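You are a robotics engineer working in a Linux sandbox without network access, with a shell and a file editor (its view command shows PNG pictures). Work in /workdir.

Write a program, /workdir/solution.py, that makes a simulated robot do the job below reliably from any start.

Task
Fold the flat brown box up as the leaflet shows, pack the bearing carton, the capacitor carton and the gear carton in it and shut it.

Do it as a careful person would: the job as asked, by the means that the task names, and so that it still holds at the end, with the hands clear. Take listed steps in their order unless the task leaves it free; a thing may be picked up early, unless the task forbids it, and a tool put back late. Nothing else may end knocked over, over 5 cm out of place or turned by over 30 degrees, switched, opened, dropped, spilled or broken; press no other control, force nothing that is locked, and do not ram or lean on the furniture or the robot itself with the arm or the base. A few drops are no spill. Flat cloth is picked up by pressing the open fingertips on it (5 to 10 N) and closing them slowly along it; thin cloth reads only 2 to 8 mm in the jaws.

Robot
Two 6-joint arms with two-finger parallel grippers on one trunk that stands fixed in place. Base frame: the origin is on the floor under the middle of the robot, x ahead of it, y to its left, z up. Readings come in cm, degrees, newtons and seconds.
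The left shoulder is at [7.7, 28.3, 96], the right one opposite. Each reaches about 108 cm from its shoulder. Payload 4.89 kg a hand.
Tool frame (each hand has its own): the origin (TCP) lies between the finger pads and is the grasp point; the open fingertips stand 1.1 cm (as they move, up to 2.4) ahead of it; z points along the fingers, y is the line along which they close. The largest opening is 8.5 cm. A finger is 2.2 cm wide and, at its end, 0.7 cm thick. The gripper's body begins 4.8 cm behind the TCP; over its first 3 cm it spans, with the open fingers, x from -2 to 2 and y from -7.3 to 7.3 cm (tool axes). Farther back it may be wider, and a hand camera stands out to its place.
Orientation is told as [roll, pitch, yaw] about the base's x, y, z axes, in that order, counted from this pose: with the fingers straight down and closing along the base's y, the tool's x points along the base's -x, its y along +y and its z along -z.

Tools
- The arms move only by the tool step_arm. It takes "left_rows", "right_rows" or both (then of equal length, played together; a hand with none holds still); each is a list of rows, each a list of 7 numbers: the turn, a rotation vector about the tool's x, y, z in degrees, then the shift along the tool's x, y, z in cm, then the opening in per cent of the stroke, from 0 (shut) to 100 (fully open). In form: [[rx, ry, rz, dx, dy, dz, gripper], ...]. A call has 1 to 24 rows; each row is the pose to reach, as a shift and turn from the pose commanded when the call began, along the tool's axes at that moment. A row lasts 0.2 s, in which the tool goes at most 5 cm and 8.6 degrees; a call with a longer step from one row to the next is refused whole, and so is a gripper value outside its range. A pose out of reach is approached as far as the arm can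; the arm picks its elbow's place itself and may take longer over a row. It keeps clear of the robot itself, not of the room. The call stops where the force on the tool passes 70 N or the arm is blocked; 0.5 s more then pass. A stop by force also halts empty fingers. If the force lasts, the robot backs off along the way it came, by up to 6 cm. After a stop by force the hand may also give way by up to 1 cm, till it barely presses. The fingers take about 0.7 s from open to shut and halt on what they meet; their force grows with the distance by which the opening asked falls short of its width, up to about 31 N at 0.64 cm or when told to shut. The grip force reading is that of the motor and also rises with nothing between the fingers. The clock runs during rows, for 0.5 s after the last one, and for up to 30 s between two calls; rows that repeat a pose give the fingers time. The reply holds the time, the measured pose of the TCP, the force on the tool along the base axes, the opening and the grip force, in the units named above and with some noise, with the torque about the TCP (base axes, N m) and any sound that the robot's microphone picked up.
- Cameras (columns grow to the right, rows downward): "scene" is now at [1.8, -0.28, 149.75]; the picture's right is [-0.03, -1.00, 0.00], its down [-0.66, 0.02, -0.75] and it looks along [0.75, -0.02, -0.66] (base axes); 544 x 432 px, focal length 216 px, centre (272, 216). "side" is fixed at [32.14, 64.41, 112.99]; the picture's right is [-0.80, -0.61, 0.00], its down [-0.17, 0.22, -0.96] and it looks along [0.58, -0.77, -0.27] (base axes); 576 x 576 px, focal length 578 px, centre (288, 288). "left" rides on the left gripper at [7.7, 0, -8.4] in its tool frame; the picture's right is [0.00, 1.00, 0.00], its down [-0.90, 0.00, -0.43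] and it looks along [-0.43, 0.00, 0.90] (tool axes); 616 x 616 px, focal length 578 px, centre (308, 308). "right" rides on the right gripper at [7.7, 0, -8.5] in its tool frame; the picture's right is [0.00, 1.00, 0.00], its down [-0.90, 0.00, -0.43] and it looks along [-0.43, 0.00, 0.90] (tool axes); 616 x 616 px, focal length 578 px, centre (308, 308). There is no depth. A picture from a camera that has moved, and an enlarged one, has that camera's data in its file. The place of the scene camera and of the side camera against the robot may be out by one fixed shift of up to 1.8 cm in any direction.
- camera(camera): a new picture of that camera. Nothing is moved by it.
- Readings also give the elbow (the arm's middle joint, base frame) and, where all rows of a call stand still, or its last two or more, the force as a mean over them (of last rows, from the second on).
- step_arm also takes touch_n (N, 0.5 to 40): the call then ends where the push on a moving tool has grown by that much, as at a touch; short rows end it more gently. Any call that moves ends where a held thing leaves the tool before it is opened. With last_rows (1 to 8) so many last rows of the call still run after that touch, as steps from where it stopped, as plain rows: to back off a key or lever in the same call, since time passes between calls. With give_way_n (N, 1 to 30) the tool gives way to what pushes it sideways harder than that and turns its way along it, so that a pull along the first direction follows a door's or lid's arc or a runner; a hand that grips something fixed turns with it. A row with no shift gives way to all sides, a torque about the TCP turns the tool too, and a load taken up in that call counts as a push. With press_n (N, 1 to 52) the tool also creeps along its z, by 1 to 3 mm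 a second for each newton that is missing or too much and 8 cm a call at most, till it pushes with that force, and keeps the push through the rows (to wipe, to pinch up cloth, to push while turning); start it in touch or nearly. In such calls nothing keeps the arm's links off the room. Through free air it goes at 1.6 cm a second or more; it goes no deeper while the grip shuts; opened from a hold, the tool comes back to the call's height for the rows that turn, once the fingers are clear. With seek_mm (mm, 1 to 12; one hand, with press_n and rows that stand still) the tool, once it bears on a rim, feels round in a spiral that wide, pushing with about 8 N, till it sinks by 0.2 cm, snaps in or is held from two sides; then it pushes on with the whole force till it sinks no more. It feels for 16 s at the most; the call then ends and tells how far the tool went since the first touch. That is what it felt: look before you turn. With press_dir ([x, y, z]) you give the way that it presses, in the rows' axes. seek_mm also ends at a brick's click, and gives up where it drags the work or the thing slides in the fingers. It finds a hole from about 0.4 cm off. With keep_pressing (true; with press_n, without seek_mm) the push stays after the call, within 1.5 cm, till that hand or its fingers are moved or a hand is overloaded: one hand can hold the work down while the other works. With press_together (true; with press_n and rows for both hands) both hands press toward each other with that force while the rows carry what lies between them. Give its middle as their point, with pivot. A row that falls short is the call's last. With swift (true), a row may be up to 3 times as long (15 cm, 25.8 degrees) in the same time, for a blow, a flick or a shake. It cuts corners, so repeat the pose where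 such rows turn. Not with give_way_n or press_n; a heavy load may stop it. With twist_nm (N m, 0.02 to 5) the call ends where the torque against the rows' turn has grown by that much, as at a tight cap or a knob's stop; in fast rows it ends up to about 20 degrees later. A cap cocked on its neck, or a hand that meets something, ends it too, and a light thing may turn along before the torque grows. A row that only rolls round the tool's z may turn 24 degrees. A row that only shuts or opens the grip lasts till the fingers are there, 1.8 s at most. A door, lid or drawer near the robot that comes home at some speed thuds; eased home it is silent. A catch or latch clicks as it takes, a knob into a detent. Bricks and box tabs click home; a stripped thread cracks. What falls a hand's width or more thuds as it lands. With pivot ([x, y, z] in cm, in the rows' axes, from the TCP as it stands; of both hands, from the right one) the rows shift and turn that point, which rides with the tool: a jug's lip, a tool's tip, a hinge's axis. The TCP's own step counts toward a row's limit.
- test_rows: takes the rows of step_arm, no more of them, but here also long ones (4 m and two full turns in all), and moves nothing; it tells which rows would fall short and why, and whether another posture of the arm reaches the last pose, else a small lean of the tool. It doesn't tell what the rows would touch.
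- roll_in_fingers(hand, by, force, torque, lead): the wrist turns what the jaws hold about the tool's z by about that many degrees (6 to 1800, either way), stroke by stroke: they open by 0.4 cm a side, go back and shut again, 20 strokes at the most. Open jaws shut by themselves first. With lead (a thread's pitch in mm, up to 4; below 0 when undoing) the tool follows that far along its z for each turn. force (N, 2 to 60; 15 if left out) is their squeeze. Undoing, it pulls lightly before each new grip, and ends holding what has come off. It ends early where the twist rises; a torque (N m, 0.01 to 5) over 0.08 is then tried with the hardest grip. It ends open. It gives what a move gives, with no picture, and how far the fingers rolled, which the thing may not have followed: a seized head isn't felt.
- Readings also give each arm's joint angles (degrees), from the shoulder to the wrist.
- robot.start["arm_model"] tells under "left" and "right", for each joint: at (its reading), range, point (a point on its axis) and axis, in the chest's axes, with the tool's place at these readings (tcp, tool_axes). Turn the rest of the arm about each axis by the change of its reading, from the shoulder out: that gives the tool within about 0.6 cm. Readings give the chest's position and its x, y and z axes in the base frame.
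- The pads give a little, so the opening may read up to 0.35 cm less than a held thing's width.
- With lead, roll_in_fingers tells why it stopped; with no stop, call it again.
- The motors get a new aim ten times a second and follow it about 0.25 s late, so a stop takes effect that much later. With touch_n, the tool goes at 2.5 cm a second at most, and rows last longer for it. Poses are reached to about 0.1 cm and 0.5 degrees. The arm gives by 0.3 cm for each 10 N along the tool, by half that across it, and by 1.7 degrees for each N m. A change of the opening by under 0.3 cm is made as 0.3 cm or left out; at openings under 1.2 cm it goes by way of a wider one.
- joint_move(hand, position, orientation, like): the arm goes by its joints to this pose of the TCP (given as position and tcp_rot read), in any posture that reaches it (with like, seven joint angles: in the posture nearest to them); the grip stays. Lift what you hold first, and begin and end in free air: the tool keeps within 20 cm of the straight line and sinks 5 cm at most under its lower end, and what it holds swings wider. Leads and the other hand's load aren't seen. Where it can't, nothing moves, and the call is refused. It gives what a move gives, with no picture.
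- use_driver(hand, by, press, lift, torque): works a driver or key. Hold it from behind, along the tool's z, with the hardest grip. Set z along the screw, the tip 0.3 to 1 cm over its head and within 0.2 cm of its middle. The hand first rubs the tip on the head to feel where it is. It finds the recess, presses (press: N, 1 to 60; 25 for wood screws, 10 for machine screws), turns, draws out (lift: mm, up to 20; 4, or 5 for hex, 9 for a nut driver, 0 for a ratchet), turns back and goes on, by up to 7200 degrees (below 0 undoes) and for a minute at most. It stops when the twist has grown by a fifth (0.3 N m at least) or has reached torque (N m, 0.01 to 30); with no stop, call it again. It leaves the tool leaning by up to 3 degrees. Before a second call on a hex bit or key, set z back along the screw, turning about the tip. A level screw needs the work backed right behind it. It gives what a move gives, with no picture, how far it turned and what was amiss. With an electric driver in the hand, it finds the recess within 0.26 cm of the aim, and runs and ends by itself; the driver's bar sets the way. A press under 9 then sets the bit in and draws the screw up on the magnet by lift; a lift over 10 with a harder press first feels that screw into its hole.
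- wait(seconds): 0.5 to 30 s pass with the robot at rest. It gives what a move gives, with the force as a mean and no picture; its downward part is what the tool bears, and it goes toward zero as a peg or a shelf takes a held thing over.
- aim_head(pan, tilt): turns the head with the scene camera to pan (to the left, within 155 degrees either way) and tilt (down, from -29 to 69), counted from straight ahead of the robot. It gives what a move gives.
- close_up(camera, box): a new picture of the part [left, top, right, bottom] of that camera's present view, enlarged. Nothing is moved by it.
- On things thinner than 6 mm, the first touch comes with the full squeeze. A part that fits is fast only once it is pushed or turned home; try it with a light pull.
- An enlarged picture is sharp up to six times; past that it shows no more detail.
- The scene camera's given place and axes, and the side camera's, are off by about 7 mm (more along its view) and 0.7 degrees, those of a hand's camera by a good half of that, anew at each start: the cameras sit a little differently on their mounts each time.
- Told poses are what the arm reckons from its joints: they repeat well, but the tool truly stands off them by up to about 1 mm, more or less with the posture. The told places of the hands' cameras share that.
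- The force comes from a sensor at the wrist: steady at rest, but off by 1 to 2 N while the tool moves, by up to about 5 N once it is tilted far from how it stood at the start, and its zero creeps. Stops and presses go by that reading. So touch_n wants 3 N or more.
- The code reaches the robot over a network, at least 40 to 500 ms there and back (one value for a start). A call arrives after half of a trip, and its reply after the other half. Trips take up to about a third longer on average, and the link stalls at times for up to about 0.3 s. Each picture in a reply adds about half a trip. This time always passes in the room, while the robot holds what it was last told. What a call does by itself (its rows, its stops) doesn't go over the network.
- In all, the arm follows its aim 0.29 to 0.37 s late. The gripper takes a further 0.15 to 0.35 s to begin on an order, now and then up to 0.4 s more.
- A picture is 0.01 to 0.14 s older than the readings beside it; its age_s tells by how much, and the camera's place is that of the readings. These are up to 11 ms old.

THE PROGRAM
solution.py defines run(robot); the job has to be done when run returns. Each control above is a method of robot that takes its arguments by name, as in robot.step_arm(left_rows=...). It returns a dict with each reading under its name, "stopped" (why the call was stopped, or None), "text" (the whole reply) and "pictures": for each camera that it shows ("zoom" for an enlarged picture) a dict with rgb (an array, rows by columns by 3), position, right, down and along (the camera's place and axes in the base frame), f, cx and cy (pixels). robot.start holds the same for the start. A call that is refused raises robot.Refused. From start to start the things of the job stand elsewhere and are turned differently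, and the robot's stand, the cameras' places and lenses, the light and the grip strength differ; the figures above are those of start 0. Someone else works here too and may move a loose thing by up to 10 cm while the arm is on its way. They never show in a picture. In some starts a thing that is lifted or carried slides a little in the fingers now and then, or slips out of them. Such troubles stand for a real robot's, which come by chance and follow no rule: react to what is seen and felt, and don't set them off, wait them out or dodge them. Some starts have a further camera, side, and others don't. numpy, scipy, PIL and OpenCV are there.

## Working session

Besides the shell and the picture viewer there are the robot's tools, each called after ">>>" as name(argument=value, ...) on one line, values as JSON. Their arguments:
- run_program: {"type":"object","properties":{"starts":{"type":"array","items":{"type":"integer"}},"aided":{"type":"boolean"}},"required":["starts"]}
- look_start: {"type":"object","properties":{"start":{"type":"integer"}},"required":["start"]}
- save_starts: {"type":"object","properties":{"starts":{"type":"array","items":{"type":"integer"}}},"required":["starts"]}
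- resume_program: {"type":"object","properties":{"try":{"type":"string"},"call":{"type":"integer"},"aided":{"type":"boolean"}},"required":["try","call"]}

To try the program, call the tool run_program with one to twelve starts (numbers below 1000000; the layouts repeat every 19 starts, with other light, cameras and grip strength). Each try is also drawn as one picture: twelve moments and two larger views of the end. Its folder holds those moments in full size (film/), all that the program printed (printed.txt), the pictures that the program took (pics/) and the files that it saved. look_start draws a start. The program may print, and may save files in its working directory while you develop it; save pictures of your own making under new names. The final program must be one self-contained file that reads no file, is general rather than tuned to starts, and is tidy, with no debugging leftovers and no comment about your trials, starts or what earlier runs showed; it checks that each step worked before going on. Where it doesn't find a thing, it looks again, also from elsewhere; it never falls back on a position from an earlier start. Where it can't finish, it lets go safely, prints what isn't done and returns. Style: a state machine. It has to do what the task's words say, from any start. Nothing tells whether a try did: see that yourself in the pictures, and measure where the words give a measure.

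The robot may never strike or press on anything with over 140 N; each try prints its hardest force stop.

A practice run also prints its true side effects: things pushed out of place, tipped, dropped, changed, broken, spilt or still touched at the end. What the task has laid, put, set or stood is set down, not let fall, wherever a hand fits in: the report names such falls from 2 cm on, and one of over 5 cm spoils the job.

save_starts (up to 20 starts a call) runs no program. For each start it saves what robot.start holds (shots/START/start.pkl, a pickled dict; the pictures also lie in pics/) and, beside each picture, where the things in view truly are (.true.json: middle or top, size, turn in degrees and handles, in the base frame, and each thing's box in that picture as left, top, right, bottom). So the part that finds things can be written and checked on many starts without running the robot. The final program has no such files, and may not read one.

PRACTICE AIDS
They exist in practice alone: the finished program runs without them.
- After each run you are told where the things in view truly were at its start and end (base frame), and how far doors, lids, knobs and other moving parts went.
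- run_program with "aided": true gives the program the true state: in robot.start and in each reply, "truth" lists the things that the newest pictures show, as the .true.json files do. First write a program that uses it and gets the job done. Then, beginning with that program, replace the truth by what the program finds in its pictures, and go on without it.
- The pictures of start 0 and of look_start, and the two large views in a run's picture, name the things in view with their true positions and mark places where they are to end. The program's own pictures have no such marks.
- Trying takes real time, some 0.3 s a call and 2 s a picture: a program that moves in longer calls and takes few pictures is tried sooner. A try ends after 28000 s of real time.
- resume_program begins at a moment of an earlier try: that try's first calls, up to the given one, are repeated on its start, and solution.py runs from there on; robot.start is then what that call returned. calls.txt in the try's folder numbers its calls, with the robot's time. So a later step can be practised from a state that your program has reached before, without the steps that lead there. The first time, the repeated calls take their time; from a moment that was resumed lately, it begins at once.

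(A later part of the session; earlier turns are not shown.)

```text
truly, at the start (base frame, cm): flat brown box middle [71.2, 4.1, 76.1], turned 171.0 degrees; bearing carton middle [90.3, 7.8, 77.2], turned -89.0 degrees; flat brown box inside top [71.1, 4.0, 76.3], turned 171.0 degrees; capacitor carton middle [90.4, -0.9, 77.3], turned -103.0 degrees; gear carton middle [87.8, -10.2, 77.1], turned -121.0 degrees; flat brown box right lid wing middle [58.0, -15.0, 76.1], turned to 0.0 degrees (shut 90.0, open 0.0); flat brown box lid middle [68.0, -16.2, 76.1], turned to 0.0 degrees (shut 90.0, open 0.0); flat brown box lid flap middle [66.5, -25.7, 76.1], turned to 0.0 degrees (shut 90.0, open 0.0); flat brown box right back ear middle [58.6, -4.5, 76.1], turned to 0.0 degrees (shut 90.0, open 0.0); flat brown box back wall middle [69.5, -6.3, 76.1], turned to -0.0 degrees (shut 90.0, open 0.0); flat brown box right front ear middle [61.9, 16.5, 76.1], turned to -0.0 degrees (shut 90.0, open 0.0); flat brown box left lid wing middle [77.8, -18.1, 76.1], turned to 0.0 degrees (shut 90.0, open 0.0); flat brown box right side middle [60.2, 5.9, 76.1], turned to 0.0 degrees (shut 90.0, open 0.0); flat brown box inner wall middle [73.6, 20.0, 76.1], turned to 0.0 degrees (shut 90.0, open 0.0); flat brown box left back ear middle [80.4, -8.0, 76.1], turned to 0.0 degrees (shut 90.0, open 0.0); flat brown box wall top middle [73.2, 17.3, 76.1], turned to -0.0 degrees (shut 90.0, open 0.0)
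truly, at the end (base frame, cm): flat brown box middle [63.2, 15.7, 76.1], turned 180.0 degrees; bearing carton middle [58.3, 15.3, 77.5], turned -90.0 degrees; flat brown box inside top [63.2, 15.6, 76.3], turned 180.0 degrees; capacitor carton middle [63.4, 15.4, 77.6], turned -90.0 degrees; gear carton middle [68.2, 15.3, 77.4], turned -90.0 degrees; flat brown box wall top middle [63.2, 23.6, 81.0], turned to 88.3 degrees (shut 90.0, open 0.0); flat brown box right front ear middle [57.4, 23.6, 78.6], turned to 89.6 degrees (shut 90.0, open 0.0); flat brown box front wall middle [63.2, 23.9, 78.6], turned to 89.4 degrees (shut 90.0, open 0.0); flat brown box inner wall middle [63.2, 23.2, 78.6], turned to 90.9 degrees (shut 90.0, open 0.0); flat brown box lid flap middle [63.2, 22.8, 78.8], turned to 86.3 degrees (shut 90.0, open 0.0); flat brown box left front ear middle [68.9, 23.6, 78.6], turned to 89.6 degrees (shut 90.0, open 0.0); flat brown box lid middle [63.2, 15.0, 80.8], turned to 93.3 degrees (shut 90.0, open 0.0); flat brown box right side middle [54.5, 15.7, 78.6], turned to 89.3 degrees (shut 90.0, open 0.0); flat brown box right lid wing middle [54.9, 15.3, 79.0], turned to 87.7 degrees (shut 90.0, open 0.0); flat brown box left lid wing middle [71.4, 15.3, 79.0], turned to 87.7 degrees (shut 90.0, open 0.0); flat brown box left side middle [71.8, 15.7, 78.6], turned to 89.3 degrees (shut 90.0, open 0.0)
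truly, parts that move: flat brown box right lid wing turns from 90 (shut) to 0 (open) degrees: 0 at the start, 0 to 144.2 on the way, 87.7 at the end; flat brown box lid turns from 90 (shut) to 0 (open) degrees: 0 at the start, -8 to 93.3 on the way, 93.3 at the end; flat brown box lid flap turns from 90 (shut) to 0 (open) degrees: 0 at the start, 0 to 109 on the way, 86.3 at the end; flat brown box right back ear turns from 90 (shut) to 0 (open) degrees: 0 at the start, -27.9 to 165.3 on the way, 89.9 at the end; flat brown box back wall turns from 90 (shut) to 0 (open) degrees: -0 at the start, -1.7 to 90.6 on the way, 87.5 at the end; flat brown box right front ear turns from 90 (shut) to 0 (open) degrees: -0 at the start, -27.9 to 163.9 on the way, 89.6 at the end; flat brown box left lid wing turns from 90 (shut) to 0 (open) degrees: 0 at the start, 0 to 144.9 on the way, 87.7 at the end; flat brown box right side turns from 90 (shut) to 0 (open) degrees: 0 at the start, 0 to 146.4 on the way, 89.3 at the end
The box is folded, packed and shut.

start 351: the program ran to its end; ended at 833 s after 292 calls; force stops 0; side effects: none; picture: runs/073_start351/film.png
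truly, at the start (base frame, cm): flat brown box middle [60.6, 11.5, 76.1], turned -169.0 degrees; bearing carton middle [84.9, 21.7, 77.2], turned -82.0 degrees; flat brown box inside top [60.7, 11.3, 76.3], turned -169.0 degrees; capacitor carton middle [85.2, 11.7, 77.3], turned -105.0 degrees; gear carton middle [82.2, 1.4, 77.1], turned -122.0 degrees; flat brown box right lid wing middle [54.6, -11.0, 76.1], turned to 0.0 degrees (shut 90.0, open 0.0); flat brown box lid flap middle [66.2, -18.2, 76.1], turned to 0.0 degrees (shut 90.0, open 0.0); flat brown box inner wall middle [57.7, 27.2, 76.1], turned to 0.0 degrees (shut 90.0, open 0.0); flat brown box wall top middle [58.2, 24.5, 76.1], turned to -0.0 degrees (shut 90.0, open 0.0); flat brown box lid middle [64.4, -8.8, 76.1], turned to 0.0 degrees (shut 90.0, open 0.0); flat brown box front wall middle [58.7, 21.9, 76.1], turned to -0.0 degrees (shut 90.0, open 0.0); flat brown box right front ear middle [47.8, 20.0, 76.1], turned to -0.0 degrees (shut 90.0, open 0.0); flat brown box left front ear middle [69.5, 24.1, 76.1], turned to -0.0 degrees (shut 90.0, open 0.0); flat brown box right back ear middle [51.7, -0.9, 76.1], turned to 0.0 degrees (shut 90.0, open 0.0); flat brown box left lid wing middle [74.4, -7.3, 76.1], turned to 0.0 degrees (shut 90.0, open 0.0); flat brown box back wall middle [62.6, 1.1, 76.1], turned to -0.0 degrees (shut 90.0, open 0.0)
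truly, at the end (base frame, cm): flat brown box middle [58.2, 16.1, 76.1], turned -180.0 degrees; bearing carton middle [53.4, 16.2, 77.5], turned -90.0 degrees; flat brown box inside top [58.2, 16.0, 76.3], turned -180.0 degrees; capacitor carton middle [58.4, 16.1, 77.6], turned -90.0 degrees; gear carton middle [63.4, 16.1, 77.4], turned -90.0 degrees; flat brown box wall top middle [58.2, 24.0, 81.0], turned to 90.4 degrees (shut 90.0, open 0.0); flat brown box right front ear middle [52.4, 24.0, 78.6], turned to 89.6 degrees (shut 90.0, open 0.0); flat brown box front wall middle [58.2, 24.3, 78.6], turned to 89.4 degrees (shut 90.0, open 0.0); flat brown box inner wall middle [58.2, 23.6, 78.6], turned to 88.8 degrees (shut 90.0, open 0.0); flat brown box lid flap middle [58.2, 23.2, 78.6], turned to 85.7 degrees (shut 90.0, open 0.0); flat brown box left front ear middle [63.9, 24.0, 78.6], turned to 89.6 degrees (shut 90.0, open 0.0); flat brown box lid middle [58.2, 15.4, 80.8], turned to 93.9 degrees (shut 90.0, open 0.0); flat brown box right side middle [49.5, 16.1, 78.6], turned to 89.5 degrees (shut 90.0, open 0.0); flat brown box right lid wing middle [49.9, 15.7, 78.9], turned to 87.8 degrees (shut 90.0, open 0.0); test block lid middle [82.3, 45.0, 79.0], turned to -0.0 degrees (shut 0.0, open 100.0); flat brown box left lid wing middle [66.5, 15.7, 78.9], turned to 87.8 degrees (shut 90.0, open 0.0)
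truly, parts that move: flat brown box right lid wing turns from 90 (shut) to 0 (open) degrees: 0 at the start, 0 to 144.8 on the way, 87.8 at the end; flat brown box lid flap turns from 90 (shut) to 0 (open) degrees: 0 at the start, 0 to 110.4 on the way, 85.7 at the end; flat brown box inner wall turns from 90 (shut) to 0 (open) degrees: 0 at the start, 0 to 123.4 on the way, 88.8 at the end; flat brown box wall top turns from 90 (shut) to 0 (open) degrees: -0 at the start, -0 to 92.9 on the way, 90.4 at the end; flat brown box lid turns from 90 (shut) to 0 (open) degrees: 0 at the start, -9.1 to 93.9 on the way, 93.9 at the end; flat brown box front wall turns from 90 (shut) to 0 (open) degrees: -0 at the start, -0 to 90.6 on the way, 89.4 at the end; flat brown box right front ear turns from 90 (shut) to 0 (open) degrees: -0 at the start, -30.5 to 163.1 on the way, 89.6 at the end; flat brown box left front ear turns from 90 (shut) to 0 (open) degrees: -0 at the start, -21.3 to 164.2 on the way, 89.6 at the end
The box is folded, packed and shut.
```

```bash
cd /workdir/dev; cmp ../solution.py old/final_073.py && echo same; cat ../runs/073_start342/printed.txt | cut -c1-200
```

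```text
same
Trouble with putting the cartons in: the left arm was stopped (stopped in row 13 (left hand): the held thing left the tool; the commanded pose is now the measured one).
The box is folded, packed and shut.
```

View /workdir/runs/073_start342/film.png

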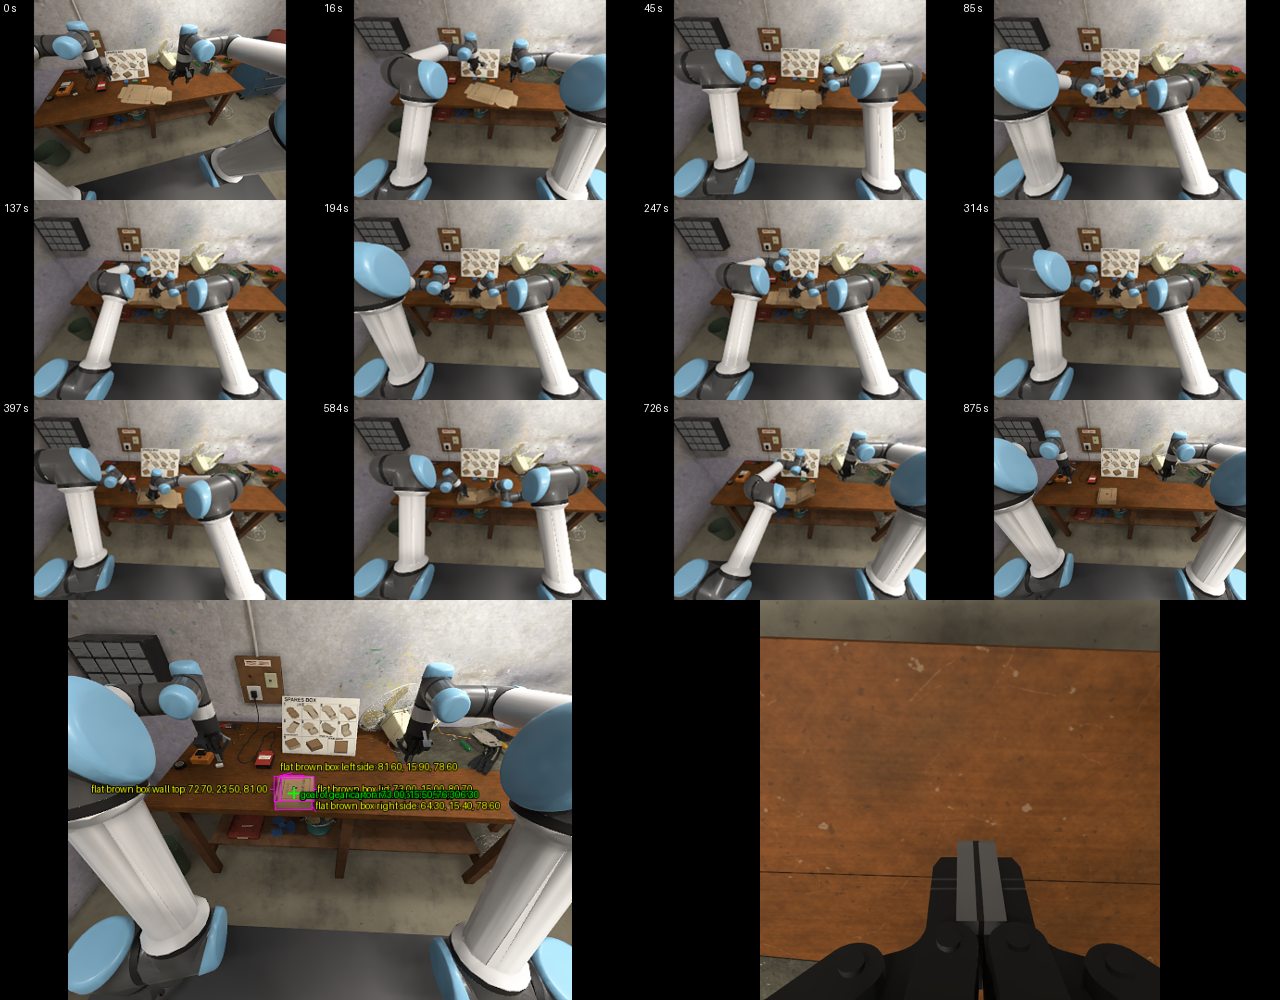

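```bash
cd /workdir; cmp solution.py dev/old/final_073.py && echo same; wc -l solution.py; ls | head -50
```

```text
same
1507 solution.py
__pycache__
dev
m1.png
m2.png
pics
r_002_left.png
r_009_right.png
runs
shots
solution.py
start0
```

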